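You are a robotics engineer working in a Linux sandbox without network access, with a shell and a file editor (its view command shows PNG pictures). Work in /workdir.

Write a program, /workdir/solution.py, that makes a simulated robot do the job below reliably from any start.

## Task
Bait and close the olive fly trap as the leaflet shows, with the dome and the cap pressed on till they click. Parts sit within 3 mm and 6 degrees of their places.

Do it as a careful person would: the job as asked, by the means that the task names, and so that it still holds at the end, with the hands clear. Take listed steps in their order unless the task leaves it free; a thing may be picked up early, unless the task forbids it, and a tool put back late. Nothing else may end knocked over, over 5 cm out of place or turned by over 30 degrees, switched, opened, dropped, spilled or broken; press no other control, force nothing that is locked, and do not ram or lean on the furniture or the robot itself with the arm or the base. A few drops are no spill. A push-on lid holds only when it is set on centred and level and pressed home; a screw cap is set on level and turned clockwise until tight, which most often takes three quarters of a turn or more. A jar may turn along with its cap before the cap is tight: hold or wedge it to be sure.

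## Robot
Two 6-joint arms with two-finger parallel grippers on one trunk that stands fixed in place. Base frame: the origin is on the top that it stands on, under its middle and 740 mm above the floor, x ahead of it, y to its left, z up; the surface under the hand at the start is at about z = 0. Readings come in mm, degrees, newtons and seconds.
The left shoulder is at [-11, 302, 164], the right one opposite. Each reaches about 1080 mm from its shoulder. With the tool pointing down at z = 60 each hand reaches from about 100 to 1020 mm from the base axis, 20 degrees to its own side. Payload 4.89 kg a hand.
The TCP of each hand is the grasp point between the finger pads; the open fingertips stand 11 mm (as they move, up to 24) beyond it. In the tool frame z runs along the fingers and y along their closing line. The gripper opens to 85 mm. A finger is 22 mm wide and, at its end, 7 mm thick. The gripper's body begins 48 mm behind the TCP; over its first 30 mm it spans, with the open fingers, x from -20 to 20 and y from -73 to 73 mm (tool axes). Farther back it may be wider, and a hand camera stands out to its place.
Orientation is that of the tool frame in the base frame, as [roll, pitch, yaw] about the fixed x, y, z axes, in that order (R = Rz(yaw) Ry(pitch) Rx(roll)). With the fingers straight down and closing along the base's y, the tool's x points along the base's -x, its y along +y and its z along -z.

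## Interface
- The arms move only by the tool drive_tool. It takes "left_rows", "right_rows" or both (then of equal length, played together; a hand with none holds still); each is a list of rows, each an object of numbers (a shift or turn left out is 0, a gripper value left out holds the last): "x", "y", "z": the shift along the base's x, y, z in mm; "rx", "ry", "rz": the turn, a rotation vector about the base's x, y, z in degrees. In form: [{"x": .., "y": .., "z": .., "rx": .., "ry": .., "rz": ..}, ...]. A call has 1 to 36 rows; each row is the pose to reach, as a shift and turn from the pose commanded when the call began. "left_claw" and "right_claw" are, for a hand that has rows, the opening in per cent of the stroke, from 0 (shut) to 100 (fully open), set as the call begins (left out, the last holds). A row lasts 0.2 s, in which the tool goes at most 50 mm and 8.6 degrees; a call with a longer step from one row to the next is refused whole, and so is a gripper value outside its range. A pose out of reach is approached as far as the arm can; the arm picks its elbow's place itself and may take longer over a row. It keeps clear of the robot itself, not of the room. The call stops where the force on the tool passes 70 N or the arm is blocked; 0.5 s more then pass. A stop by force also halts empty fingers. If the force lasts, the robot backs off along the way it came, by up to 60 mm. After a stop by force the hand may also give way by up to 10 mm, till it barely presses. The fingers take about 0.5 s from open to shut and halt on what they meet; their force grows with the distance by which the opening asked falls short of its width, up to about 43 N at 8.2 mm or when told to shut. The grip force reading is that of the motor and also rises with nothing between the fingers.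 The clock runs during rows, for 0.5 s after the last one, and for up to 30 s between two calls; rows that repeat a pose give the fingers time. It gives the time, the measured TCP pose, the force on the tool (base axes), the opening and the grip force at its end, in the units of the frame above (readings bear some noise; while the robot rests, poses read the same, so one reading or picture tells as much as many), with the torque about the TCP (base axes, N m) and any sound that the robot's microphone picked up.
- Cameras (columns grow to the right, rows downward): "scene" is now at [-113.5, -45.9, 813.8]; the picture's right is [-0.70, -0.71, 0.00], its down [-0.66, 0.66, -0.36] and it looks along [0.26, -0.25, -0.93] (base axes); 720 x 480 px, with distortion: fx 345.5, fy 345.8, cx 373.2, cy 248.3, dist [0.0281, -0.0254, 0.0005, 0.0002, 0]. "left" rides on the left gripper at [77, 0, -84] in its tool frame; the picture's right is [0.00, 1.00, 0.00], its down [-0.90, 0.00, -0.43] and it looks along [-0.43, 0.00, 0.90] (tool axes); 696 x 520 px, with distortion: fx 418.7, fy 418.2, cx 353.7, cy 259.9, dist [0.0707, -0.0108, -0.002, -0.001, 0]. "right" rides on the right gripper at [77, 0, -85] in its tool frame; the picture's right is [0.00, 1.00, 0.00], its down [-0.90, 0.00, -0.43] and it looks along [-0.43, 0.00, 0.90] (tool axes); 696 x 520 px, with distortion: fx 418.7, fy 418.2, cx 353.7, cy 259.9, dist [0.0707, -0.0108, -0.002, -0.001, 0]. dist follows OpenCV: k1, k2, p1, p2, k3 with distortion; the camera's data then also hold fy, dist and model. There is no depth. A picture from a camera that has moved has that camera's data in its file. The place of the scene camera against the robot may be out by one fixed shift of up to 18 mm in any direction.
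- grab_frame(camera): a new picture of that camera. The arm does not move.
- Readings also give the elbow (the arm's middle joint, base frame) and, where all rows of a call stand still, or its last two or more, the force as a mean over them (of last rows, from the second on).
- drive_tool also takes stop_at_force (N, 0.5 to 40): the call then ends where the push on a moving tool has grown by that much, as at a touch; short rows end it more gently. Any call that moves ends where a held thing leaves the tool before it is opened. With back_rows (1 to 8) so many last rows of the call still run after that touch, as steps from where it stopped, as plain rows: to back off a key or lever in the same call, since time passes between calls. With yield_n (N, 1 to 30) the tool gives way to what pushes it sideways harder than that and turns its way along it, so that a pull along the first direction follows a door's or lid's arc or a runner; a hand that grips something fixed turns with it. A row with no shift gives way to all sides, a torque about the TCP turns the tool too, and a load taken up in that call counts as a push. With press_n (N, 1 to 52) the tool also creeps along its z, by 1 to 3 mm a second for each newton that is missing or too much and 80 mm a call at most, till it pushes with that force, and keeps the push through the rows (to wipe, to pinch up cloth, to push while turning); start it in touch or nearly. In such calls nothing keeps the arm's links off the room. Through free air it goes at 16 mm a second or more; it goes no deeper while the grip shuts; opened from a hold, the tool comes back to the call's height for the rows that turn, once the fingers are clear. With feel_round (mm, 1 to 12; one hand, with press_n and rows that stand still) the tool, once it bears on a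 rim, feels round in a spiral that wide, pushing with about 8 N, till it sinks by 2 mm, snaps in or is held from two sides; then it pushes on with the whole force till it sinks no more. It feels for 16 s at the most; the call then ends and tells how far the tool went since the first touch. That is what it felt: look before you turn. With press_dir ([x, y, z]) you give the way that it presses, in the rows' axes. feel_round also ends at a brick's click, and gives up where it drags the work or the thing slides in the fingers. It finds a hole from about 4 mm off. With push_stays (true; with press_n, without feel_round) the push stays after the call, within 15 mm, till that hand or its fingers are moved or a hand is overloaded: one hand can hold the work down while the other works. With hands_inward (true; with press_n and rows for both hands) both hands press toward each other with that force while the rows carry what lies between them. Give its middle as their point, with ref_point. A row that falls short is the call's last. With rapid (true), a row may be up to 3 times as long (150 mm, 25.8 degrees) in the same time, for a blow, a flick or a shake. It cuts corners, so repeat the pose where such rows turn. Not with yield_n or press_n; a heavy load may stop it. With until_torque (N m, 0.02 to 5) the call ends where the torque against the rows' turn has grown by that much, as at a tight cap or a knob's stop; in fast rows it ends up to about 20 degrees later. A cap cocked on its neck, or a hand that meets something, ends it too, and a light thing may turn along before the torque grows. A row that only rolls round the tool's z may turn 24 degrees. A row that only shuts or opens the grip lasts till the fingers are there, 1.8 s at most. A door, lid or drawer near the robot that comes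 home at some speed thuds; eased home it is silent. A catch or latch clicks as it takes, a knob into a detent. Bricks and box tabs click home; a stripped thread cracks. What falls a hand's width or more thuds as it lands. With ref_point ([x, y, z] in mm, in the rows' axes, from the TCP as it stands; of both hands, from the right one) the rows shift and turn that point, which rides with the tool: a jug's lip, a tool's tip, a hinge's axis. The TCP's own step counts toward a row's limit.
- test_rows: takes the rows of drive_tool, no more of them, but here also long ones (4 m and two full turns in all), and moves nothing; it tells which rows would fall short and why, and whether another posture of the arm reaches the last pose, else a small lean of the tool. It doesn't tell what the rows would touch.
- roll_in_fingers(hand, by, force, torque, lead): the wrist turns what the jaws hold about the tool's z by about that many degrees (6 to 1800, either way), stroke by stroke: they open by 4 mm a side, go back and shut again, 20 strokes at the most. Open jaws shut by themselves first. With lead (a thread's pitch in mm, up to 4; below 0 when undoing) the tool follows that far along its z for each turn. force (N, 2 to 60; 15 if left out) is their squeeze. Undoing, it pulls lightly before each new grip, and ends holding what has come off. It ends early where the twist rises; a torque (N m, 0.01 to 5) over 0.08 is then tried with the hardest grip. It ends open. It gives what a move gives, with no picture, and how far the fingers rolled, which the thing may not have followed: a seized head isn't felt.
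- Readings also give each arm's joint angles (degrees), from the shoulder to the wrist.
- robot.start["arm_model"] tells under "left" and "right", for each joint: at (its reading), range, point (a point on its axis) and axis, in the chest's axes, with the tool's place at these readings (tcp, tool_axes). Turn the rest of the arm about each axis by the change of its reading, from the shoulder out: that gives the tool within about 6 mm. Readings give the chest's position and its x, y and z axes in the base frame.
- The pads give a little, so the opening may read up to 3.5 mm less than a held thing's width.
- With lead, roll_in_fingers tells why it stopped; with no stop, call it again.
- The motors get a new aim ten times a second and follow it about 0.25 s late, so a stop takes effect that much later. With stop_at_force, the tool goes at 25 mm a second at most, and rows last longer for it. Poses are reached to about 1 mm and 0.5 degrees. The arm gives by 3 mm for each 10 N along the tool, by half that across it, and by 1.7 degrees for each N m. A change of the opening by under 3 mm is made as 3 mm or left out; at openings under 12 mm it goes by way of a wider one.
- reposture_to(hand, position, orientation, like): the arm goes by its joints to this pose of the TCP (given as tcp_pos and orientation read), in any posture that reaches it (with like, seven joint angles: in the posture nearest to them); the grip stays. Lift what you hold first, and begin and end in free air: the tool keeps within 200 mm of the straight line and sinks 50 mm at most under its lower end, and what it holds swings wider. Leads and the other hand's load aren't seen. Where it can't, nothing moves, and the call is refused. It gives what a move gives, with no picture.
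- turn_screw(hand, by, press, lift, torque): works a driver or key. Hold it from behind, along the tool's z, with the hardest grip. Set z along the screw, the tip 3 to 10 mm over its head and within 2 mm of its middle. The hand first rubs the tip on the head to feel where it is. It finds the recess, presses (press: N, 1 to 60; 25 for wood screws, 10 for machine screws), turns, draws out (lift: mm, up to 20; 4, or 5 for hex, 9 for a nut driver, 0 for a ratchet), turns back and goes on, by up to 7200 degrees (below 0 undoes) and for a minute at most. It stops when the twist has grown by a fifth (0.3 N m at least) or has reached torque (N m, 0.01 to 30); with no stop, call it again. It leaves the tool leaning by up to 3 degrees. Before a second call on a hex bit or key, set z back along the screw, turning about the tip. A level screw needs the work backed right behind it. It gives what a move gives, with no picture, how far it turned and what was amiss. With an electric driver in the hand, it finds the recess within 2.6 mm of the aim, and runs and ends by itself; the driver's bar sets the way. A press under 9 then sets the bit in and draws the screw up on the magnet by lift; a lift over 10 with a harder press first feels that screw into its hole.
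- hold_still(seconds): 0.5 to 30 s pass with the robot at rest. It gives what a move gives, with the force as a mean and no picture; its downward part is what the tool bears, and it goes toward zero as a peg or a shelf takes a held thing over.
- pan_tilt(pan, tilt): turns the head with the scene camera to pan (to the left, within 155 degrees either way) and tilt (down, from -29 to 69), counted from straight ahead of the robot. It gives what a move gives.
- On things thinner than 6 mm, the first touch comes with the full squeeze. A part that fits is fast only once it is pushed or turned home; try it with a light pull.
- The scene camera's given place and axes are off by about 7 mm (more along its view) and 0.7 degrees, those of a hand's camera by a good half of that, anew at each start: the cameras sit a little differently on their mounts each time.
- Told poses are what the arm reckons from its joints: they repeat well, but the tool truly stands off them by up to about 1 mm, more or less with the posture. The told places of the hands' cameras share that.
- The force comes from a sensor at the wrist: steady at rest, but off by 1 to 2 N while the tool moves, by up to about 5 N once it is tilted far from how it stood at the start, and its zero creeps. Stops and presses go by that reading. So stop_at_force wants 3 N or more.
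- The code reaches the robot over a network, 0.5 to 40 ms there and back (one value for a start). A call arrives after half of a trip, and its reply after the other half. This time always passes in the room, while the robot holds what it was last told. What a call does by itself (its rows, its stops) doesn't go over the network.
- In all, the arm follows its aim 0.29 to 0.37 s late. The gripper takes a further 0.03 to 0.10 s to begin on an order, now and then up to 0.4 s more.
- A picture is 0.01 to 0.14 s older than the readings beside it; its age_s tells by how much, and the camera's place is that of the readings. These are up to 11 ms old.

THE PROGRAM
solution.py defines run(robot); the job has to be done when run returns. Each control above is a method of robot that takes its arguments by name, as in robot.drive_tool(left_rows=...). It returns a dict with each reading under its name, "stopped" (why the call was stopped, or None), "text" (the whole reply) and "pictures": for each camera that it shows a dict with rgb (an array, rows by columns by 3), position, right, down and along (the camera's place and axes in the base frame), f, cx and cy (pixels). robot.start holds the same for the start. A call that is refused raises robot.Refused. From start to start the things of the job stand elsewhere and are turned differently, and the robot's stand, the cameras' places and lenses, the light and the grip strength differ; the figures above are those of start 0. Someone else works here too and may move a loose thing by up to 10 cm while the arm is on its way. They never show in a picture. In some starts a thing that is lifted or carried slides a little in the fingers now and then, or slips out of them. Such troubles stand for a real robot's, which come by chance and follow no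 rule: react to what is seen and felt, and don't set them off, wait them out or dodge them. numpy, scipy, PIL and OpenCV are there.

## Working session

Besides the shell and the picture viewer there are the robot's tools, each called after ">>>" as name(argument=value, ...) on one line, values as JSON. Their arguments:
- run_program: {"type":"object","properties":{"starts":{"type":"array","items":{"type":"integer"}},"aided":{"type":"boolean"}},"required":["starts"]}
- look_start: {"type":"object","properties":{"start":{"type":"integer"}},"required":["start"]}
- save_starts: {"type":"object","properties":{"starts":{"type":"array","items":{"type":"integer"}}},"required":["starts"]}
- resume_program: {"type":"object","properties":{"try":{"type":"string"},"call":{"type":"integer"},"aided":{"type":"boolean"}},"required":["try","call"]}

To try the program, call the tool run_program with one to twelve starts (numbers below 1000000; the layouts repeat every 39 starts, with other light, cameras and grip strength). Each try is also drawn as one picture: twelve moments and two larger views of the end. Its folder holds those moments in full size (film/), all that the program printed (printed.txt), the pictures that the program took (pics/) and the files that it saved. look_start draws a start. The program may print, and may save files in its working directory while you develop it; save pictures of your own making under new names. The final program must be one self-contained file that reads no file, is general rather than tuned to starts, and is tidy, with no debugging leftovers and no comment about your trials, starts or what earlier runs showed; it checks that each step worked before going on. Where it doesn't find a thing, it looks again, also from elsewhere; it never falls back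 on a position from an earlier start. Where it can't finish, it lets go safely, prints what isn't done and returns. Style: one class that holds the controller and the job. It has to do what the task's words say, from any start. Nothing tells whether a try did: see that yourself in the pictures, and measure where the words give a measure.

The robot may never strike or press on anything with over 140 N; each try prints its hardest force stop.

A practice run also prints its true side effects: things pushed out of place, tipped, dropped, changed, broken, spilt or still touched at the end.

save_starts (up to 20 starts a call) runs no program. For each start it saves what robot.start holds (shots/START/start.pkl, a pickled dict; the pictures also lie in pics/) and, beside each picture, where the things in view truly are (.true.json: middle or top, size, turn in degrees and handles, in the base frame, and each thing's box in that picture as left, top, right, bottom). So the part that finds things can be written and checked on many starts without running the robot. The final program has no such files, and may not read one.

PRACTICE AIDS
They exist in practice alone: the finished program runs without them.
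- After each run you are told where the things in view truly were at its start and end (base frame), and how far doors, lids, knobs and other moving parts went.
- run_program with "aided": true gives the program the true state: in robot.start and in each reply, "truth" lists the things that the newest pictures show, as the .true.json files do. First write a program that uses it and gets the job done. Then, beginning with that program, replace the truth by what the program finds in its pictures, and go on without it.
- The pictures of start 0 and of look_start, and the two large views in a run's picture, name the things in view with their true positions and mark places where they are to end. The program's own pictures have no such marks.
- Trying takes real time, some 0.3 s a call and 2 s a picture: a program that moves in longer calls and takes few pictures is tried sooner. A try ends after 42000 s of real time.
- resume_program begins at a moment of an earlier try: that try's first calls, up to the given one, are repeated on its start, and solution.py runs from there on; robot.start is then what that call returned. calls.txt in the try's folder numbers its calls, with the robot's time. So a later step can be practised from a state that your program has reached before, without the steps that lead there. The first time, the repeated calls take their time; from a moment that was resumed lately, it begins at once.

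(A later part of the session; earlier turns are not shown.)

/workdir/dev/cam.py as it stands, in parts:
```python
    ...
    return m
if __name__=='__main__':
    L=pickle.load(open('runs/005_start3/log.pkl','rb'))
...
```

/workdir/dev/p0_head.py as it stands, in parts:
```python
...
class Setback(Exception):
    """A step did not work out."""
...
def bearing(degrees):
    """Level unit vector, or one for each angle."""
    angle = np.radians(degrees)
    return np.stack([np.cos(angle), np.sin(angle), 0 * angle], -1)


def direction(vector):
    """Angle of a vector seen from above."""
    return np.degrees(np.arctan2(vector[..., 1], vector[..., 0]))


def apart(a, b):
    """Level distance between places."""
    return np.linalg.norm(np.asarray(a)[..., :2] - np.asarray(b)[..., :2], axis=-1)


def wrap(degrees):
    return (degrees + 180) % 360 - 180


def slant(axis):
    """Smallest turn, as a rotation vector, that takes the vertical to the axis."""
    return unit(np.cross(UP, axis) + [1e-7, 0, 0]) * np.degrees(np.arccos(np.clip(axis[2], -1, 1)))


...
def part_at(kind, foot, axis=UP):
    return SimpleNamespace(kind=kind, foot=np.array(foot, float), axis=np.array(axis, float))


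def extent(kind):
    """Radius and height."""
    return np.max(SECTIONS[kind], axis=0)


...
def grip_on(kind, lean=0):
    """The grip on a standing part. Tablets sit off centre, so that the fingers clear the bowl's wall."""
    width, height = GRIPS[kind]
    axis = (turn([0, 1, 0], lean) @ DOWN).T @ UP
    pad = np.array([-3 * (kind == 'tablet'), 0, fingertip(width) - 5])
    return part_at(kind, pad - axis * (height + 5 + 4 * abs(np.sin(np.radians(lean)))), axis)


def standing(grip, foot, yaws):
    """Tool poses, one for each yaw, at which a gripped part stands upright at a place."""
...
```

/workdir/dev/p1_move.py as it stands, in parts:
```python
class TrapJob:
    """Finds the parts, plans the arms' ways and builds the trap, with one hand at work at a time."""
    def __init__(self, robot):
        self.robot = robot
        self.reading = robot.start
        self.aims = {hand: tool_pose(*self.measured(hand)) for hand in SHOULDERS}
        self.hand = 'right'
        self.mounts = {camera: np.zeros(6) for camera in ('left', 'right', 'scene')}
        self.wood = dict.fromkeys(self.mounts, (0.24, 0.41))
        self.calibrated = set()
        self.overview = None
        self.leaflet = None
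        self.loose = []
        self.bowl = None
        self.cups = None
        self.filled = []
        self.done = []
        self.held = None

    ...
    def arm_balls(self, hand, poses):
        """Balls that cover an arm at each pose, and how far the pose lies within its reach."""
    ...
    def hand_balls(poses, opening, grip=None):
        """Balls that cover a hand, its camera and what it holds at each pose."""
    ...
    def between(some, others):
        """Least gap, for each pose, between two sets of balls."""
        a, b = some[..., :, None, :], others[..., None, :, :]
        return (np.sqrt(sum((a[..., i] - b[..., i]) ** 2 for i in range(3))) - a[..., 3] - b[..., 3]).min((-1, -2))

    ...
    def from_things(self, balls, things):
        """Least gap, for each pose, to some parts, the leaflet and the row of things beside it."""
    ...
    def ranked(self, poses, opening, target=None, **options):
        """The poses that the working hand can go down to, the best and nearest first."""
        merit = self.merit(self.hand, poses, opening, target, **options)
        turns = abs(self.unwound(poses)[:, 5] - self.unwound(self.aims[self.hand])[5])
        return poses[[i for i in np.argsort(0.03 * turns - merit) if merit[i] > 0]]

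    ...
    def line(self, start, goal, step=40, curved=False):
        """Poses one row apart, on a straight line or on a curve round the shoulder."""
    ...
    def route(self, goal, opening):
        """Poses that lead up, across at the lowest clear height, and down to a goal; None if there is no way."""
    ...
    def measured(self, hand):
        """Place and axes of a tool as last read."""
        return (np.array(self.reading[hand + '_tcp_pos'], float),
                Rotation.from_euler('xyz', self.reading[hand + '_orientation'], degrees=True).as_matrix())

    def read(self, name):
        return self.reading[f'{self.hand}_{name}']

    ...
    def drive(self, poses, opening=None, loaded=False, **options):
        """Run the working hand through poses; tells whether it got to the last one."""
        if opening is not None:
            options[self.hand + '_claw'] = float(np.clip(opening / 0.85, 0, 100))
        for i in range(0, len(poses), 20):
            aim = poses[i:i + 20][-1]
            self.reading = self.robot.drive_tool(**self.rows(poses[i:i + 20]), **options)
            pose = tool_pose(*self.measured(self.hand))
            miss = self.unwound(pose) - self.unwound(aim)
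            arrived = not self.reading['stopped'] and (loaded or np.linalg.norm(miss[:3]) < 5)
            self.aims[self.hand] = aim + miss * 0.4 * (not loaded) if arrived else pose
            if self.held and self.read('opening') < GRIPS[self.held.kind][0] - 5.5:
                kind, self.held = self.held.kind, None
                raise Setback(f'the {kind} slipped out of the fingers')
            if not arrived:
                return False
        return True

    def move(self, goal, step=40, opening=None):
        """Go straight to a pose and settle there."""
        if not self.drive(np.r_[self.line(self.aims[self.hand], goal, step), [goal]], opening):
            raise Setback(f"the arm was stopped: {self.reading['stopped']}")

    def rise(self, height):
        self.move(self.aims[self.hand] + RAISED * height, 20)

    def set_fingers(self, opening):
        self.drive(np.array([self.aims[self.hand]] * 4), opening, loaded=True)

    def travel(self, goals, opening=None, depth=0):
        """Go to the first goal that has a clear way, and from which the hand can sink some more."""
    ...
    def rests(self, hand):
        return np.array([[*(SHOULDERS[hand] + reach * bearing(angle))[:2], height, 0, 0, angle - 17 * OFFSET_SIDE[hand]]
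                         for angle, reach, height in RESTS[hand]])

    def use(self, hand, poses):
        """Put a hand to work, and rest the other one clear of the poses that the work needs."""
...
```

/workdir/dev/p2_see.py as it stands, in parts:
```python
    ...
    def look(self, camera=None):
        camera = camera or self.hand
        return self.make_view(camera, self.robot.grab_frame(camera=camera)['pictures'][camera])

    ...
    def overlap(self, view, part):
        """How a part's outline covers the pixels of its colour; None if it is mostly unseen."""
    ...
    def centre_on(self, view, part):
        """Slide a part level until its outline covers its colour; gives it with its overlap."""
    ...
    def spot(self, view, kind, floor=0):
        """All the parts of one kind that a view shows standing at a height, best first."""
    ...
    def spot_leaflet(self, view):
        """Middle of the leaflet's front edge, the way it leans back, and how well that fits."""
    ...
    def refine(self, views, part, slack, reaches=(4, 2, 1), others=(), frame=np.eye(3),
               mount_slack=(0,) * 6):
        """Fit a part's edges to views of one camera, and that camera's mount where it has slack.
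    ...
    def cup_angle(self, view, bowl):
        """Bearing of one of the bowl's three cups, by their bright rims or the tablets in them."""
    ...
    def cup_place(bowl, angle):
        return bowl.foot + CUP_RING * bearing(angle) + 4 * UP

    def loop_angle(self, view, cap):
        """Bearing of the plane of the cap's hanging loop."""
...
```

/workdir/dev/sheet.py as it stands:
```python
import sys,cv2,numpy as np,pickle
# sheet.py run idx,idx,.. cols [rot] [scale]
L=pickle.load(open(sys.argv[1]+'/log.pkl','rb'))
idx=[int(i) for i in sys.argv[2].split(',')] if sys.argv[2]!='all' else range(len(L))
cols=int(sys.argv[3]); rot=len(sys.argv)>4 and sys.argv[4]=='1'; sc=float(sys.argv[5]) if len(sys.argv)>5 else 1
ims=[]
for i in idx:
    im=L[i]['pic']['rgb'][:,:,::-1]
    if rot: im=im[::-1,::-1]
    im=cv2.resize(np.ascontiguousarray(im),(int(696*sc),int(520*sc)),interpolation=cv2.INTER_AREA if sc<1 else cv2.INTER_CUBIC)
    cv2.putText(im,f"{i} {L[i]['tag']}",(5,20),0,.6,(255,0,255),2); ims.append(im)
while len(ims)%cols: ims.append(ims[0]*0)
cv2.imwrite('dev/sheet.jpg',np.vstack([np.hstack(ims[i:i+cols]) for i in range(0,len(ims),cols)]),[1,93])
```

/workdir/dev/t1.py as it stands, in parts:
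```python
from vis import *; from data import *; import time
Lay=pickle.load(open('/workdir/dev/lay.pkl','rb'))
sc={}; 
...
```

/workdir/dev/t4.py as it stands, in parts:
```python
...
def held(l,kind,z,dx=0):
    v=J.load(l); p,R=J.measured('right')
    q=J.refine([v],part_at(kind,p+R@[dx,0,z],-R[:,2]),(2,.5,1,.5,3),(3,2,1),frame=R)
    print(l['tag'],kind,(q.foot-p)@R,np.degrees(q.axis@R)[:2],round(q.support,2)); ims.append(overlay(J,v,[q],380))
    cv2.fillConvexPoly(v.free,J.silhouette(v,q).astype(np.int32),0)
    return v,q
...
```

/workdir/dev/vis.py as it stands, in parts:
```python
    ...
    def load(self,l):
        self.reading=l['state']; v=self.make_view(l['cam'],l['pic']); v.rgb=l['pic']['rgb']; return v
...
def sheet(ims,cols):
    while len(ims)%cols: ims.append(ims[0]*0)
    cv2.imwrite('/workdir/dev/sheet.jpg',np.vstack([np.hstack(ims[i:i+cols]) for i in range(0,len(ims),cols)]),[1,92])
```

```bash
cd /workdir; cat > dev/p3_job.py <<'E'
    # ------------------------------------------------------------------ keeping track

    def trap(self):
        """The bowl and what has been stacked on it."""
        kinds = ['bowl'] + [kind for kind in self.done if kind != 'tablet'] if self.bowl else []
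        return [part_at(kind, self.bowl.foot + SEATS[kind][0] * UP) for kind in kinds]

    def landmark(self):
        """The part that the trap is found by."""
        return self.trap()[:2][-1]

    def in_hand(self):
        place, axes = self.measured(self.hand)
        return part_at(self.held.kind, place + axes @ self.held.foot, axes @ self.held.axis)

    def lacking(self, kind):
        """How many parts of a kind are not accounted for."""
        return STEPS.count(kind) - self.done.count(kind) - sum(p.kind == kind for p in self.loose + [self.held] if p)

    def doubt(self, view, part):
        """How far a view may misplace a part."""
        return 2 + 0.025 * np.linalg.norm(part.foot - view.place)

    def sightings(self, view, kind, floor=0):
        """The parts of a kind that a view shows on the work top, clear of the robot and the leaflet."""
        found = []
        for part in self.spot(view, kind, floor):
            behind = self.leaflet and (part.foot - self.leaflet.foot) @ bearing(self.leaflet.yaw) > 0
            on_robot = self.between(np.r_[part.foot, extent(kind)[0]][None], FIXED_BALLS) < -25
            if part.foot[0] > -130 and not behind and not on_robot:
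                part.doubt = self.doubt(view, part) / part.cover.score / part.cover.ground
                found.append(part)
        return found

    def take_stock(self, view):
        """Bring what is known of the trap and the loose parts up to date with a view."""
        mark = self.landmark() if self.bowl else part_at('bowl', 0 * UP)
        for seen in self.sightings(view, mark.kind, mark.foot[2])[:1]:
            shift = apart(seen.foot, mark.foot)
            if not self.bowl or seen.doubt < self.bowl.doubt or seen.doubt < shift < 150:
                self.bowl = part_at('bowl', seen.foot * [1, 1, 0])
                self.bowl.doubt = seen.doubt
        parts = [part for kind in GRIPS if self.done.count(kind) < STEPS.count(kind) for part in self.sightings(view, kind)]
        for part in self.loose:
            cover = self.overlap(view, part)
            if not cover or cover.bare < 0.3 + self.doubt(view, part) / extent(part.kind)[0] / 2:
                part.doubt += 1
                parts.append(part)
        self.loose = []
        for part in sorted(parts, key=lambda p: p.doubt):
            if self.lacking(part.kind) and all(
                    apart(part.foot, other.foot) > 0.7 * (extent(part.kind)[0] + extent(other.kind)[0])
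                    + 14 * (other.kind == part.kind) for other in self.loose + self.trap()[:1]):
                self.loose.append(part)

    def forget(self, part):
        self.loose = [other for other in self.loose if other is not part]

    def find_again(self, view, part):
        """The loose part nearest to where one was, placed exactly from a hand's view."""
        self.take_stock(view)
        near = [other for other in self.loose if other.kind == part.kind and apart(other.foot, part.foot) < 150]
        if not near:
            raise Setback(f'the {part.kind} is no longer there')
        part = min(near, key=lambda other: apart(other.foot, part.foot))
        fit = self.refine([view], part, (5, 5, 0, 0, 0), others=self.near(part))
        if fit.support < 0.6:
            self.forget(part)
            raise Setback(f'the {part.kind} does not look as it should')
        part.foot, part.doubt = fit.foot, 1
        return part

    def near(self, part):
        """The other parts that may hide some of a part."""
        parts = self.loose + self.trap() + ([self.in_hand()] if self.held else [])
        return [other for other in parts if apart(other.foot, part.foot) < 150
                and (other.kind != part.kind or np.linalg.norm(other.foot - part.foot) > 10)]

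    def find_trap(self, view):
        """Place the trap exactly from a hand's view; tells whether it was where it was thought to be."""
        mark = self.landmark()
        fit = self.refine([view], mark, (5, 5, 0, 0, 0), others=self.near(mark))
        if fit.support < 0.7:
            fit = max([fit] + [self.refine([view], seen, (5, 5, 0, 0, 0), (8, 4, 2, 1), self.near(mark))
                               for seen in self.spot(view, mark.kind, mark.foot[2])[:1]], key=lambda f: f.support)
        if fit.support < 0.55:
            raise Setback('the trap is not to be seen where it was')
        self.bowl.foot, self.bowl.doubt = fit.foot * [1, 1, 0], 1
        if mark.kind == 'bowl':
            self.find_cups(view)
        return apart(fit.foot, mark.foot) < 5

    def find_cups(self, view):
        """Update the bearings of the bowl's cups, and which of them are filled."""
        angle = self.cup_angle(view, self.bowl)
        first = angle if self.cups is None else self.cups[0] + wrap(3 * (angle - self.cups[0])) / 3
        self.cups = first + np.array([0, 120, 240])

    def fit_held(self, view):
        """Measure how the part sits in the fingers."""
        place, axes = self.measured(self.hand)
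        part = self.in_hand()
        fit = self.refine([view], part, (2, 1, 1, 0.5, 3), (3, 2, 1), frame=axes)
        if fit.support < 0.5:
            raise Setback(f'the {part.kind} does not sit in the fingers as it should')
        self.held.foot, self.held.axis = (fit.foot - place) @ axes, fit.axis @ axes

    # ------------------------------------------------------------------ looking round

    def look_over(self, pan=0, tilt=62):
        """Take stock with the head's camera."""
        self.robot.pan_tilt(pan=pan, tilt=tilt)
        view = self.look('scene')
        if pan == 0 and not self.calibrated:
            leaflet = self.spot_leaflet(view)
            if not self.leaflet or leaflet.score > self.leaflet.score:
                self.leaflet, self.overview = leaflet, view
        self.take_stock(view)

    def survey(self, kinds):
        """Rest both arms and look round, from more and more places, until the trap and some kinds are found."""
        def found():
            return self.bowl and not any(self.lacking(kind) for kind in kinds)

        self.use('left', self.rests('left')[:1])
        self.travel(self.rests('left'))
        self.look_over()
        self.take_stock(self.look('left'))
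        self.hand = 'right'
        for rest in self.rests('right')[:5]:
            if not found() and self.route(rest, 85) is not None:
                self.travel([rest])
                self.look_over()
                self.take_stock(self.look())
        for pan in (-45, 40):
            if not found():
                self.look_over(pan, 69)

    def calibrate(self):
        """Work out how the working hand's camera sits, from views of the trap from several sides."""
        hand, views = self.hand, []
        top = max(part.foot[2] + extent(part.kind)[1] for part in self.trap())

        def over_trap(height):
            poses = np.array([[*self.bowl.foot[:2], top + height, 0, 0, yaw] for yaw in YAWS])
            return self.ranked(poses, 85, rise=0)

        first = self.travel(over_trap(140), 85)
        views.append(self.look())
        self.take_stock(views[0])
        for _ in range(3):
            poses = over_trap(40)
            used = [direction(view.axes[:, 2]) for view in views[1:]] or [first[5] + 90]
            spread = np.minimum(abs(wrap(poses[:, 5:] - used)).min(1), 90)
            self.travel(poses[np.argsort(-spread.round(-1), kind='stable')])
            views.append(self.look())
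        mark = self.landmark()
        fit = self.refine(views, mark, (10, 10, 0, 0, 0), (8, 6, 4, 2, 1), self.near(mark), mount_slack=(4, 4, 4, 0.5, 0.5, 0.5))
        if fit.support < 0.65:
            self.mounts[hand] = np.zeros(6)
            raise Setback('the views of the trap do not agree')
        self.bowl.foot = fit.foot * [1, 1, 0]
        self.find_trap(views[-1])
        if not self.calibrated:
            error = self.bowl.foot - self.centre_on(self.overview, part_at('bowl', self.bowl.foot)).foot
            if np.linalg.norm(error) < 35:
                self.mounts['scene'][:3] += error
                self.leaflet.foot += error
        self.calibrated.add(hand)

    # ------------------------------------------------------------------ choosing

    def seat_poses(self, hand, grip):
        """The tool poses at which a gripped part is home."""
        if grip.kind == 'tablet':
            cups = YAWS[:1] if self.cups is None else np.delete(self.cups, self.filled)
            poses = []
            for cup in cups:
                place = self.cup_place(self.bowl, cup)
                heading = self.heading(hand, standing(grip, place, [cup])[0])[0]
                poses.append(standing(grip, place, [heading + np.clip(wrap(cup - heading), -171, 171)])[0])
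            return np.array(poses)
        yaws = YAWS + self.cups[0] + 90 - getattr(grip, 'loop', 0)
        return standing(grip, self.bowl.foot + SEATS[grip.kind][0] * UP, yaws[::4] if grip.kind == 'cap' else yaws)

    def ease(self, hand, grip, foot, target=None):
        """Merit and pose of the best way for a hand, with the other one away, to hold a part at a place."""
        poses = self.seat_poses(hand, grip) if foot is None else standing(grip, foot, YAWS)
        merit = self.merit(hand, poses, GRIPS[grip.kind][0] + 16, target, alone=True)
        return merit.max(), poses[merit.argmax()]

    def choose(self, kind):
        """The hand to seat a part of a kind with, the part, and the poses for taking and seating it."""
        grip, options = grip_on(kind), []
        for hand in SHOULDERS:
            seating, home = self.ease(hand, grip, None, self.bowl)
            for part in self.loose:
                if part.kind == kind and seating > 0:
                    taking, pose = self.ease(hand, grip, part.foot, part)
                    worth = min(seating, taking) + 12 * (hand == self.hand) if taking > 0 else seating - 100
                    options.append((worth, hand, part, np.array([pose, home]) if taking > 0 else None))
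        if not options:
            raise Setback(f'no {kind} is in sight, or no hand reaches its place')
        return max(options, key=lambda option: option[0])[1:]

    def free_place(self, hand, grip, taker, near):
        """A place on bare wood where a hand can set a part down and the taker can get at it."""
        grid = np.stack(np.meshgrid(np.arange(130, 520, 30), np.arange(-330, 340, 30), [0]), -1).reshape(-1, 3)
        balls = np.c_[grid + 20 * UP, np.full(len(grid), extent(grip.kind)[0])][:, None]
        space = np.minimum(self.from_things(balls, self.loose + self.trap()), self.between(balls, FIXED_BALLS))
        options = []
        for i in np.argsort(0.1 * apart(grid, near) - np.minimum(space, 80)):
            cover = self.overlap(self.overview, part_at(grip.kind, grid[i]))
            if space[i] > 15 and cover and cover.bare > 0.85 and len(options) < 12:
                merit = min(self.ease(hand, grip, grid[i])[0], self.ease(taker, grip_on(grip.kind), grid[i])[0])
                if merit > 0:
                    options.append((merit + 0.2 * min(space[i], 80) - 0.02 * apart(grid[i], near), grid[i]))
        if not options:
            raise Setback(f'there is no free place for the {grip.kind}')
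        return max(options, key=lambda option: option[0])[1].astype(float)

    # ------------------------------------------------------------------ handling

    def pick(self, part, grip):
        """Take a standing part and lift it."""
        width, height = GRIPS[part.kind]
        opening, hover = width + 16, extent(part.kind)[1] - height + (35 if part.kind == 'cap' else 15)
        poses = standing(grip, part.foot, YAWS)
        high = RAISED * (hover + 90)
        self.travel(np.r_[self.ranked(poses, opening, part)[:4] + high, self.ranked(poses + high, opening, rise=0)], opening)
        part = self.find_again(self.look(), part)
        for _ in range(3):
            aimed = part.foot
            poses = self.ranked(standing(grip, aimed, YAWS), opening, part)
            yaw = self.travel(poses + RAISED * hover, depth=hover)[5]
            view = self.look()
            part = self.find_again(view, part)
            if apart(part.foot, aimed) < 6:
                break
        else:
            raise Setback(f'the {part.kind} does not stay in one place')
        if part.kind == 'cap':
            grip.loop = self.loop_angle(view, part) - yaw
        goal = standing(grip, part.foot, [yaw])[0]
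        self.move(goal + RAISED * hover)
        if not self.drive(np.r_[self.line(goal + RAISED * hover, goal, 4), [goal]], stop_at_force=6):
            self.rise(hover)
            raise Setback(f'the fingers met something on their way to the {part.kind}')
        self.set_fingers(width - 8)
        if not -4.5 < self.read('opening') - width < 3:
            self.set_fingers(opening)
            self.rise(hover)
            raise Setback(f'the fingers did not close on the {part.kind}')
        self.held = grip
        self.forget(part)
        self.rise(15)

    def lower(self, goal):
        """Sink in small steps until the held part bears on something; gives the height left to a pose."""
        self.unloaded = self.read('ft_force')[2]
        for height in np.arange(self.aims[self.hand][2] - goal[2] - 2, -5, -2):
            if not self.drive(np.array([goal + RAISED * height] * 2)) or self.push() > 2.5:
                break
        return self.read('tcp_pos')[2] - goal[2]

    def push(self):
        return self.read('ft_force')[2] - self.unloaded

    def press(self):
        """Push down, harder and harder, until a click is heard; tells whether one was."""
        for _ in range(20):
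            if self.clicked or self.push() > 55:
                break
            self.drive(np.array([self.aims[self.hand] - RAISED * 1.2] * 2), loaded=True)
        return self.clicked

    def release(self, spare, height):
        """Take the load off, open the fingers by some mm and rise."""
        self.drive(np.array([self.aims[self.hand] + RAISED * max(0.3 * self.push() - 0.3, 0)] * 2), loaded=True)
        width, self.held = GRIPS[self.held.kind][0], None
        self.set_fingers(width + spare)
        self.rise(height)

    def set_down(self, taker):
        """Stand the held part on the work top, where the taker can get at it."""
        place = self.free_place(self.hand, self.held, taker, self.aims[self.hand])
        self.use(self.hand, self.ease(self.hand, self.held, place)[1][None])
        opening = GRIPS[self.held.kind][0] + 16
        yaw = self.travel(self.ranked(standing(self.held, place, YAWS), opening) + RAISED * 60, depth=60)[5]
        view = self.look()
        self.fit_held(view)
        goal = standing(self.held, place, [yaw])[0]
        self.move(goal + RAISED * 8, 10)
        if self.lower(goal) > 5:
            self.rise(40)
            raise Setback('something lies where the part was to be set down')
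        part = part_at(self.held.kind, place)
        part.doubt = 3
        self.loose.append(part)
        self.release(16, 70)

    def bring(self, part, taker):
        """Move a part, with whichever hand can get at it, to where the taker can."""
        options = []
        for hand in SHOULDERS:
            for lean in (0, -15, 15, -30, 30, -45):
                merit, pose = self.ease(hand, grip_on(part.kind, lean), part.foot, part)
                if merit > 0:
                    options.append((merit - 0.3 * abs(lean), hand, lean, pose))
        if not options:
            raise Setback(f'no hand can get at the {part.kind}')
        _, hand, lean, pose = max(options, key=lambda option: option[0])
        self.use(hand, pose[None])
        self.pick(part, grip_on(part.kind, lean))
        self.set_down(taker)

    def fetch(self, kind):
        """Get a part of a kind into a hand that can seat it."""
        if not any(part.kind == kind for part in self.loose):
            self.survey([kind])
        hand, part, poses = self.choose(kind)
        if poses is None:
            self.bring(part, hand)
            return self.fetch(kind)
        self.use(hand, poses)
        if hand not in self.calibrated:
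            self.calibrate()
            return self.fetch(kind)
        self.pick(part, grip_on(kind))

    def line_up(self):
        """Bring the held part over its seat by looking at both; gives the tool pose at which it is home."""
        kind = self.held.kind
        opening = GRIPS[kind][0] + 16
        entry = SEATS[kind][1] - SEATS[kind][0]
        lifts = {'tablet': [65, entry + 8], 'dome': [30]}.get(kind, [entry + 15])
        for _ in range(6):
            homes = self.ranked(self.seat_poses(self.hand, self.held), opening, self.bowl)
            stands = homes + RAISED * lifts[0]
            if kind == 'dome':
                stands[:, :3] -= 130 * bearing(homes[:, 5])
            yaw = self.travel(stands, depth=lifts[0] * (kind != 'dome'))[5]
            view = self.look()
            self.fit_held(view)
            if self.find_trap(view):
                lifts = lifts[1:]
            if not lifts:
                homes = self.seat_poses(self.hand, self.held)
                home = homes[abs(wrap(homes[:, 5] - yaw)).argmin()]
                if kind == 'dome':
                    self.travel([home + RAISED * 30], depth=30)
                self.move(home + RAISED * (entry + 6), 5)
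                return home
        raise Setback('the trap does not stay in one place')

    def seat(self):
        """Put the held part in its place, press it home if it snaps on, and check it."""
        kind = self.held.kind
        home = self.line_up()
        self.clicked = False
        left = self.lower(home)
        if not (-3 < left < 3.5 and (kind not in SNAPS or self.press())):
            self.move(home + RAISED * (SEATS[kind][1] - SEATS[kind][0] + 12), 5)
            raise Setback(f'the {kind} did not go home')
        cup = abs(wrap(self.cups - home[5])).argmin()
        self.release(4.6 if kind == 'tablet' else 14, 50)
        self.done.append(kind)
        if kind == 'tablet':
            self.filled.append(cup)
        view = self.look()
        self.find_trap(view)
        place = self.cup_place(self.bowl, self.cups[cup]) if kind == 'tablet' else self.trap()[-1].foot
        part = part_at(kind, place)
        fit = self.refine([view], part, (0.7, 0.7, 2, 2, 2), (3, 2, 1), self.near(part))
        if fit.support < 0.5 or np.linalg.norm(fit.foot - place) > 3 or np.linalg.norm(slant(fit.axis)) > 6:
            print(f'The {kind} may not sit right.')

    # ------------------------------------------------------------------ the job

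    def step(self, kind):
        """Fit one part, trying again after each setback."""
        count = len(self.done)
        for _ in range(6):
            try:
                if not self.held:
                    self.fetch(kind)
                self.seat()
            except Setback as setback:
                print(f'Setback: {setback}.')
            if len(self.done) > count:
                return
        raise Setback(f'the {kind} could not be fitted')

    def run(self):
        try:
            for self.hand in SHOULDERS:
                self.rise(max(450 - self.aims[self.hand][2], 0))
            self.look_over()
            self.survey(STEPS)
            for kind in STEPS:
                self.step(kind)
            self.rise(80)
            print('The trap is baited and closed.')
        except (Setback, self.robot.Refused) as trouble:
            print(f"Stopped: {trouble}. Not done: {', '.join(STEPS[len(self.done):])}.")


E
cat > dev/p4_run.py <<'E'
def run(robot):
    TrapJob(robot).run()
E
sed -i "s/^        self.held = None$/        self.held = None\n        self.unloaded = 0\n        self.clicked = False/" dev/p1_move.py
sed -i "s/^            pose = tool_pose(\*self.measured(self.hand))$/            self.clicked |= 'snap' in str(self.reading.get('heard'))\n&/" dev/p1_move.py
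cat > dev/plan_test.py <<'E'
import sys,pickle,time
src=''.join(open(f'/workdir/dev/{f}.py').read() for f in ('p0_head','p1_move','p2_see','p3_job'))
exec(compile(src,'sol','exec'))
Lay=pickle.load(open('/workdir/dev/lay.pkl','rb'))
st=pickle.load(open('/workdir/shots/0/start.pkl','rb'))
def world(n):
    J=TrapJob(SimpleNamespace(start=st))
    for k,c,yaw in Lay[n]:
        if k=='leaflet': J.leaflet=SimpleNamespace(foot=np.r_[c,0]-96.5*bearing(yaw+90),yaw=yaw+90)
        elif k=='bowl': J.bowl=part_at(k,np.r_[c,0]); J.cups=yaw+30+np.array([0,120,240])
        elif k in GRIPS: J.loose.append(part_at(k,np.r_[c,0]))
    return J
if __name__=='__main__':
  for n in range(39):
    J=world(n); t=time.time(); s=f'{n:2d} '
    f=lambda v:'-' if v<=0 else str(int(v))
    s+='cups '+'/'.join(','.join(f(v) for v in J.merit(h,J.seat_poses(h,grip_on('tablet')),36,J.bowl,alone=True)) for h in ('left','right'))
    for p in sorted(J.loose,key=lambda p:STEPS.index(p.kind)):
        m=[J.ease(h,grip_on(p.kind),p.foot,p)[0] for h in ('left','right')]
        s+=f' {p.kind[0].upper()}:'+'/'.join(f(v) for v in m)
        if max(m)<=3: s+=str([(h[0],l,f(v)) for h in ('left','right') for l in (-15,15,-30,30) for v in [J.ease(h,grip_on(p.kind,l),p.foot,p)[0]] if v>0])
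    J.loose=[]; J.done=['dome']
    s+=' top '+' '.join('/'.join(f(J.ease(h,grip_on(k),None,J.bowl)[0]) for h in ('left','right')) for k in ('dome','cap'))
    print(s)
E
time python3 dev/plan_test.py
```

```text
 0 cups 32,33,33/32,33,35 T:35/35 T:35/- T:35/- D:36/36 B:36/36 L:36/36 C:36/36 top 35/35 35/35
 1 cups 33,35,32/26,35,- T:35/35 T:31/34 T:35/26 D:35/35 B:35/35 L:35/35 C:-/35 top 35/35 35/35
 2 cups 35,34,32/35,34,21 T:36/36 T:36/36 T:35/35 D:36/36 B:36/36 L:36/36 C:-/-[('l', -15, '35'), ('l', 15, '35'), ('l', -30, '35'), ('l', 30, '35'), ('r', -15, '32'), ('r', 15, '36'), ('r', -30, '34'), ('r', 30, '36')] top 35/35 35/35
 3 cups 34,35,23/34,35,23 T:35/35 T:35/35 T:35/35 D:35/35 B:35/35 L:35/35 C:35/35 top 35/35 35/35
 4 cups 34,35,32/34,35,- T:36/- T:-/35 T:36/36 D:36/36 B:36/36 L:36/36 C:-/36 top 35/35 35/35
 5 cups 32,35,34/32,35,34 T:35/35 T:35/35 T:35/35 D:-/35 B:35/35 L:35/- C:35/35 top 35/35 35/35
 6 cups 34,35,32/34,35,32 T:35/35 T:35/35 T:34/- D:35/35 B:31/35 L:35/35 C:35/35 top 35/35 35/35
 7 cups 33,32,35/33,32,35 T:35/35 T:35/35 T:35/22 D:35/- B:35/35 L:35/35 C:-/35 top 36/36 35/35
 8 cups 32,35,33/32,35,33 T:35/35 T:33/35 T:33/28 D:35/35 B:35/- L:24/28 C:-/35 top 35/35 35/35
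 9 cups 34,28,32/34,35,- T:26/35 T:35/35 T:35/- D:32/35 B:-/31 L:35/35 C:-/35 top 35/35 35/35
10 cups 35,32,34/35,32,34 T:36/36 T:36/36 T:36/- D:-/36 B:-/36 L:36/36 C:-/36 top 35/35 35/35
11 cups 35,24,32/35,34,32 T:34/34 T:32/- T:35/35 D:30/35 B:35/27 L:35/35 C:-/35 top 35/35 35/35
12 cups 33,35,32/33,35,32 T:35/35 T:-/35 T:-/35 D:35/35 B:-/35 L:35/35 C:35/35 top 35/35 35/35
13 cups 35,32,24/31,-,23 T:26/36 T:34/35 T:36/- D:36/36 B:36/36 L:36/36 C:-/36 top 29/35 28/35
14 cups 32,33,35/32,33,35 T:35/35 T:-/35 T:35/- D:-/35 B:35/- L:35/27 C:35/35 top 35/35 35/35
15 cups 28,32,33/33,32,33 T:35/35 T:35/35 T:34/- D:35/35 B:-/35 L:35/35 C:-/35 top 35/35 35/35
16 cups -,34,27/31,35,- T:35/35 T:35/35 T:35/- D:35/35 B:35/35 L:35/35 C:35/35 top -/35 -/35
17 cups 28,35,-/32,35,34 T:-/35 T:35/35 T:35/34 D:35/35 B:24/- L:-/35 C:35/35 top 35/35 35/35
18 cups 35,24,32/35,34,- T:35/35 T:-/35 T:30/30 D:35/35 B:35/35 L:32/35 C:-/35 top 35/35 35/35
19 cups 33,32,35/24,-,35 T:35/35 T:35/35 T:-/-[('l', -15, '28'), ('l', -30, '29'), ('l', 30, '25'), ('r', -30, '22')] D:-/35 B:-/35 L:35/35 C:28/35 top 35/35 35/35
20 cups 25,32,34/-,-,- T:35/35 T:35/35 T:35/35 D:-/35 B:35/35 L:35/35 C:-/35 top 35/35 35/35
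21 cups 34,25,32/34,35,- T:35/- T:25/- T:35/35 D:-/35 B:28/29 L:33/- C:30/35 top 35/35 35/35
22 cups 32,33,35/32,33,35 T:34/34 T:35/35 T:30/- D:35/35 B:35/- L:35/30 C:35/- top 35/35 35/35
23 cups 33,36,33/29,36,32 T:35/35 T:-/30 T:35/- D:-/35 B:35/35 L:35/35 C:26/35 top 36/36 35/35
24 cups 35,23,30/-,-,- T:35/- T:35/35 T:35/- D:-/35 B:35/35 L:35/33 C:35/35 top 31/27 29/-
25 cups 35,33,32/32,-,- T:-/32 T:35/35 T:36/- D:36/36 B:36/36 L:-/34 C:34/34 top 35/35 35/35
26 cups 35,32,33/35,22,30 T:35/35 T:35/35 T:35/- D:-/35 B:35/35 L:35/35 C:35/35 top 35/35 35/35
27 cups 35,33,30/-,-,- T:35/35 T:35/35 T:35/- D:35/35 B:-/29 L:35/35 C:-/24 top 35/23 35/-
28 cups 35,32,34/-,-,- T:35/- T:35/35 T:35/35 D:30/35 B:35/35 L:35/35 C:-/-[('l', -15, '21'), ('l', 15, '19'), ('l', -30, '29'), ('l', 30, '29'), ('r', -15, '21'), ('r', 15, '19'), ('r', -30, '29'), ('r', 30, '28')] top 35/31 35/31
29 cups 32,33,35/32,33,35 T:35/35 T:28/35 T:35/35 D:24/35 B:35/35 L:34/34 C:-/35 top 35/35 35/35
30 cups 34,35,32/34,35,32 T:35/35 T:32/- T:35/35 D:35/35 B:35/24 L:35/- C:-/35 top 35/35 35/35
31 cups 32,35,32/23,35,33 T:32/- T:35/35 T:35/- D:-/35 B:35/35 L:35/- C:30/33 top 35/35 35/35
32 cups 35,34,32/26,34,- T:36/36 T:35/35 T:36/36 D:32/32 B:36/36 L:36/36 C:-/36 top 35/35 35/35
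33 cups 34,24,32/34,35,- T:24/35 T:35/- T:35/- D:-/35 B:35/35 L:35/35 C:35/35 top 35/35 35/35
34 cups 35,32,34/35,21,34 T:35/35 T:29/35 T:35/35 D:35/35 B:-/34 L:35/35 C:-/35 top 35/35 35/35
35 cups 32,35,23/-,35,33 T:35/35 T:27/35 T:28/35 D:-/35 B:35/35 L:35/35 C:35/35 top 35/35 35/35
36 cups 32,35,24/23,35,34 T:36/36 T:36/26 T:-/36 D:26/36 B:36/36 L:35/- C:-/36 top 35/35 35/35
37 cups 33,-,-/33,-,- T:35/35 T:29/32 T:35/35 D:35/35 B:35/35 L:35/35 C:35/33 top 35/35 35/35
38 cups 35,32,33/29,-,- T:35/- T:35/35 T:35/35 D:35/35 B:34/34 L:-/32 C:-/-[('l', -30, '34'), ('l', 30, '34'), ('r', -15, '32'), ('r', 15, '35'), ('r', -30, '34'), ('r', 30, '35')] top 35/35 35/35
real	0m2.759s
user	0m2.640s
sys	0m0.196s
```

```bash
cd /workdir; cat > dev/why.py <<'E'
from plan_test import *
def why(J,hand,poses,opening,target):
    things=[t for t in J.loose+J.trap() if not(t.kind==target.kind and apart(t.foot,target.foot)<1)]
    for p in poses:
        P=np.array([p+RAISED*h for h in (0,24,48,80)])
        arm,reach=J.arm_balls(hand,P); tool=J.hand_balls(P,opening)
        print(hand,p.round(),'gap',J.from_things(tool,things).min().round(),'reach',reach.min().round(),'self',J.between(tool,arm[:,:8]).min().round(),'armthings',J.from_things(arm,J.loose+J.trap()).min().round(),'fixed',J.between(tool,FIXED_BALLS).min().round(),J.between(arm[:,8:],FIXED_BALLS).min().round())
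for n,k in ((2,'cap'),(28,'cap')):
    J=world(n); p=[p for p in J.loose if p.kind==k][0]
    for h in ('left','right'): why(J,h,standing(grip_on(k),p.foot,[0,90]),68,p)
for n in (37,16):
  J=world(n); print(J.bowl.foot)
  for h in ('left','right'): why(J,h,J.seat_poses(h,grip_on('tablet')),36,J.bowl)
J=world(19)
for p in J.loose:
    if p.kind=='tablet' and J.ease('left',grip_on('tablet'),p.foot,p)[0]<0:
        for h in ('left','right'): why(J,h,standing(grip_on('tablet'),p.foot,[0,90]),36,p)
E
python3 dev/why.py
```

```text
left [ 296. -455.   33.   -0.   -0.    0.] gap 99.0 reach -19.0 self 370.0 armthings 94.0 fixed 65.0 104.0
left [ 296. -455.   33.   -0.   -0.   90.] gap 115.0 reach -19.0 self 385.0 armthings 94.0 fixed 97.0 104.0
right [ 296. -455.   33.   -0.   -0.    0.] gap 99.0 reach -15.0 self 37.0 armthings 35.0 fixed 65.0 20.0
right [ 296. -455.   33.   -0.   -0.   90.] gap 115.0 reach -15.0 self 64.0 armthings 35.0 fixed 97.0 20.0
left [ 523. -281.   33.   -0.   -0.    0.] gap -20.0 reach 46.0 self 401.0 armthings 23.0 fixed 312.0 288.0
left [ 523. -281.   33.   -0.   -0.   90.] gap -42.0 reach 46.0 self 402.0 armthings 23.0 fixed 342.0 288.0
right [ 523. -281.   33.   -0.   -0.    0.] gap -20.0 reach 228.0 self 284.0 armthings 63.0 fixed 312.0 231.0
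right [ 523. -281.   33.   -0.   -0.   90.] gap -42.0 reach 228.0 self 316.0 armthings 63.0 fixed 342.0 231.0
[140.  43.   0.]
left [177.  60.  39.  -0.  -0.  25.] gap 73.0 reach 123.0 self 214.0 armthings 103.0 fixed 25.0 106.0
left [ 106.   67.   39.   -0.   -0. -215.] gap 49.0 reach 52.0 self 211.0 armthings 103.0 fixed -2.0 57.0
left [136.   2.  39.  -0.  -0. -95.] gap 114.0 reach 170.0 self 235.0 armthings 103.0 fixed -1.0 55.0
right [177.  60.  39.  -0.  -0.  25.] gap 73.0 reach 240.0 self 310.0 armthings 103.0 fixed 25.0 64.0
right [106.  67.  39.  -0.  -0. 145.] gap 49.0 reach 234.0 self 329.0 armthings 103.0 fixed -2.0 9.0
right [136.   2.  39.  -0.  -0. -95.] gap 114.0 reach 46.0 self 288.0 armthings 103.0 fixed -1.0 53.0
[ 318. -425.    0.]
left [ 335. -462.   39.   -0.   -0.  -66.] gap 104.0 reach -38.0 self 343.0 armthings 84.0 fixed 147.0 135.0
left [ 342. -392.   39.   -0.   -0.   54.] gap 72.0 reach 26.0 self 400.0 armthings 78.0 fixed 141.0 159.0
left [ 277. -421.   39.   -0.   -0. -186.] gap 76.0 reach 17.0 self 399.0 armthings 93.0 fixed 104.0 103.0
right [ 335. -462.   39.   -0.   -0.  -66.] gap 104.0 reach 25.0 self 73.0 armthings 76.0 fixed 147.0 57.0
right [ 342. -392.   39.   -0.   -0.   54.] gap 72.0 reach 30.0 self 109.0 armthings 93.0 fixed 141.0 62.0
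right [ 277. -421.   39.   -0.   -0. -186.] gap 76.0 reach -28.0 self 51.0 armthings 76.0 fixed 104.0 8.0
left [ 159. -379.   35.   -0.   -0.    0.] gap 65.0 reach 80.0 self 404.0 armthings 103.0 fixed -51.0 27.0
left [ 162. -382.   35.   -0.   -0.   90.] gap 83.0 reach 26.0 self 404.0 armthings 103.0 fixed -22.0 29.0
right [ 159. -379.   35.   -0.   -0.    0.] gap 65.0 reach -9.0 self -86.0 armthings -23.0 fixed -51.0 -7.0
right [ 162. -382.   35.   -0.   -0.   90.] gap 83.0 reach -9.0 self -85.0 armthings -31.0 fixed -22.0 -22.0
```

```bash
cd /workdir; python3 dev/sheet.py runs/014_start76 0,3 2 0 1.1
```

```text
Traceback (most recent call last):
  File "/workdir/dev/sheet.py", line 3, in <module>
    L=pickle.load(open(sys.argv[1]+'/log.pkl','rb'))
                  ~~~~^^^^^^^^^^^^^^^^^^^^^^^^^^^^^
FileNotFoundError: [Errno 2] No such file or directory: 'runs/014_start76/log.pkl'
```

View /workdir/dev/sheet.jpg

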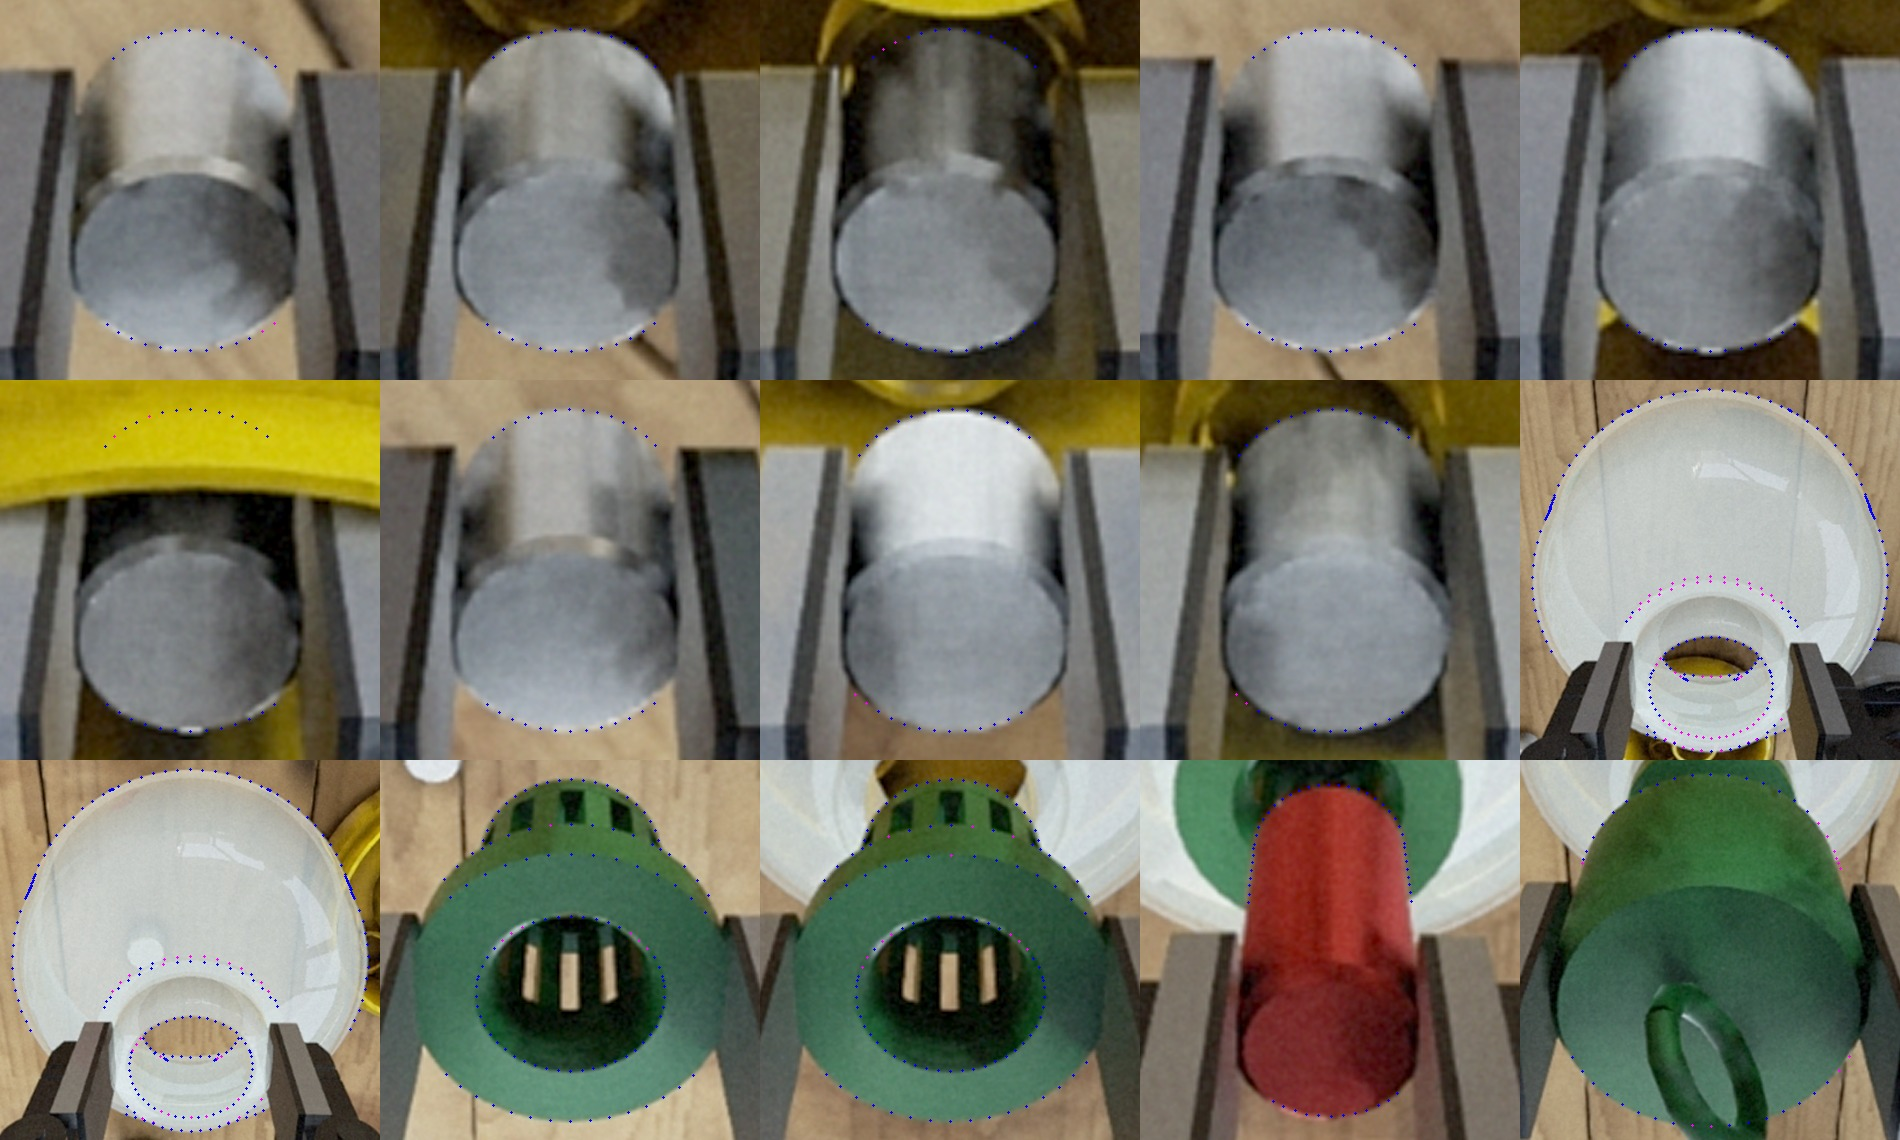

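```bash
cd /workdir; ls runs/014_start76 runs/014_start76/*/ | head -30; python3 - <<'E'
import pickle,cv2,numpy as np,glob
ims=[]
for f,i in (('runs/011_start39',0),('runs/011_start39',1),('runs/011_start39',2)):
    L=pickle.load(open(f+'/log.pkl','rb')); p=L[i]['pic']
    d=np.array([0,0,60])-p['position']; u=int(p['cx']+p['f']*(d@p['right'])/(d@p['along'])); v=int(p['cy']+p['f']*(d@p['down'])/(d@p['along']))
    im=np.pad(p['rgb'],((80,80),(80,80),(0,0)))[v:v+160,u:u+160,::-1]
    ims.append(cv2.resize((255*(im/255.)**.6).astype(np.uint8),None,fx=3,fy=3,interpolation=cv2.INTER_CUBIC))
cv2.imwrite('dev/sheet.jpg',np.hstack(ims))
E
```

```text
runs/014_start76:
calls.txt
film
film.png
pics
printed.txt
solution.py

runs/014_start76/film/:
00_0s.png
01_0s.png
02_0s.png
03_0s.png
04_0s.png
05_0s.png
06_3s.png
07_3s.png
08_3s.png
09_3s.png
10_3s.png
11_3s.png

runs/014_start76/pics/:
000_left.json
000_left.png
000_right.json
000_right.png
000_scene.json
000_scene.png
```

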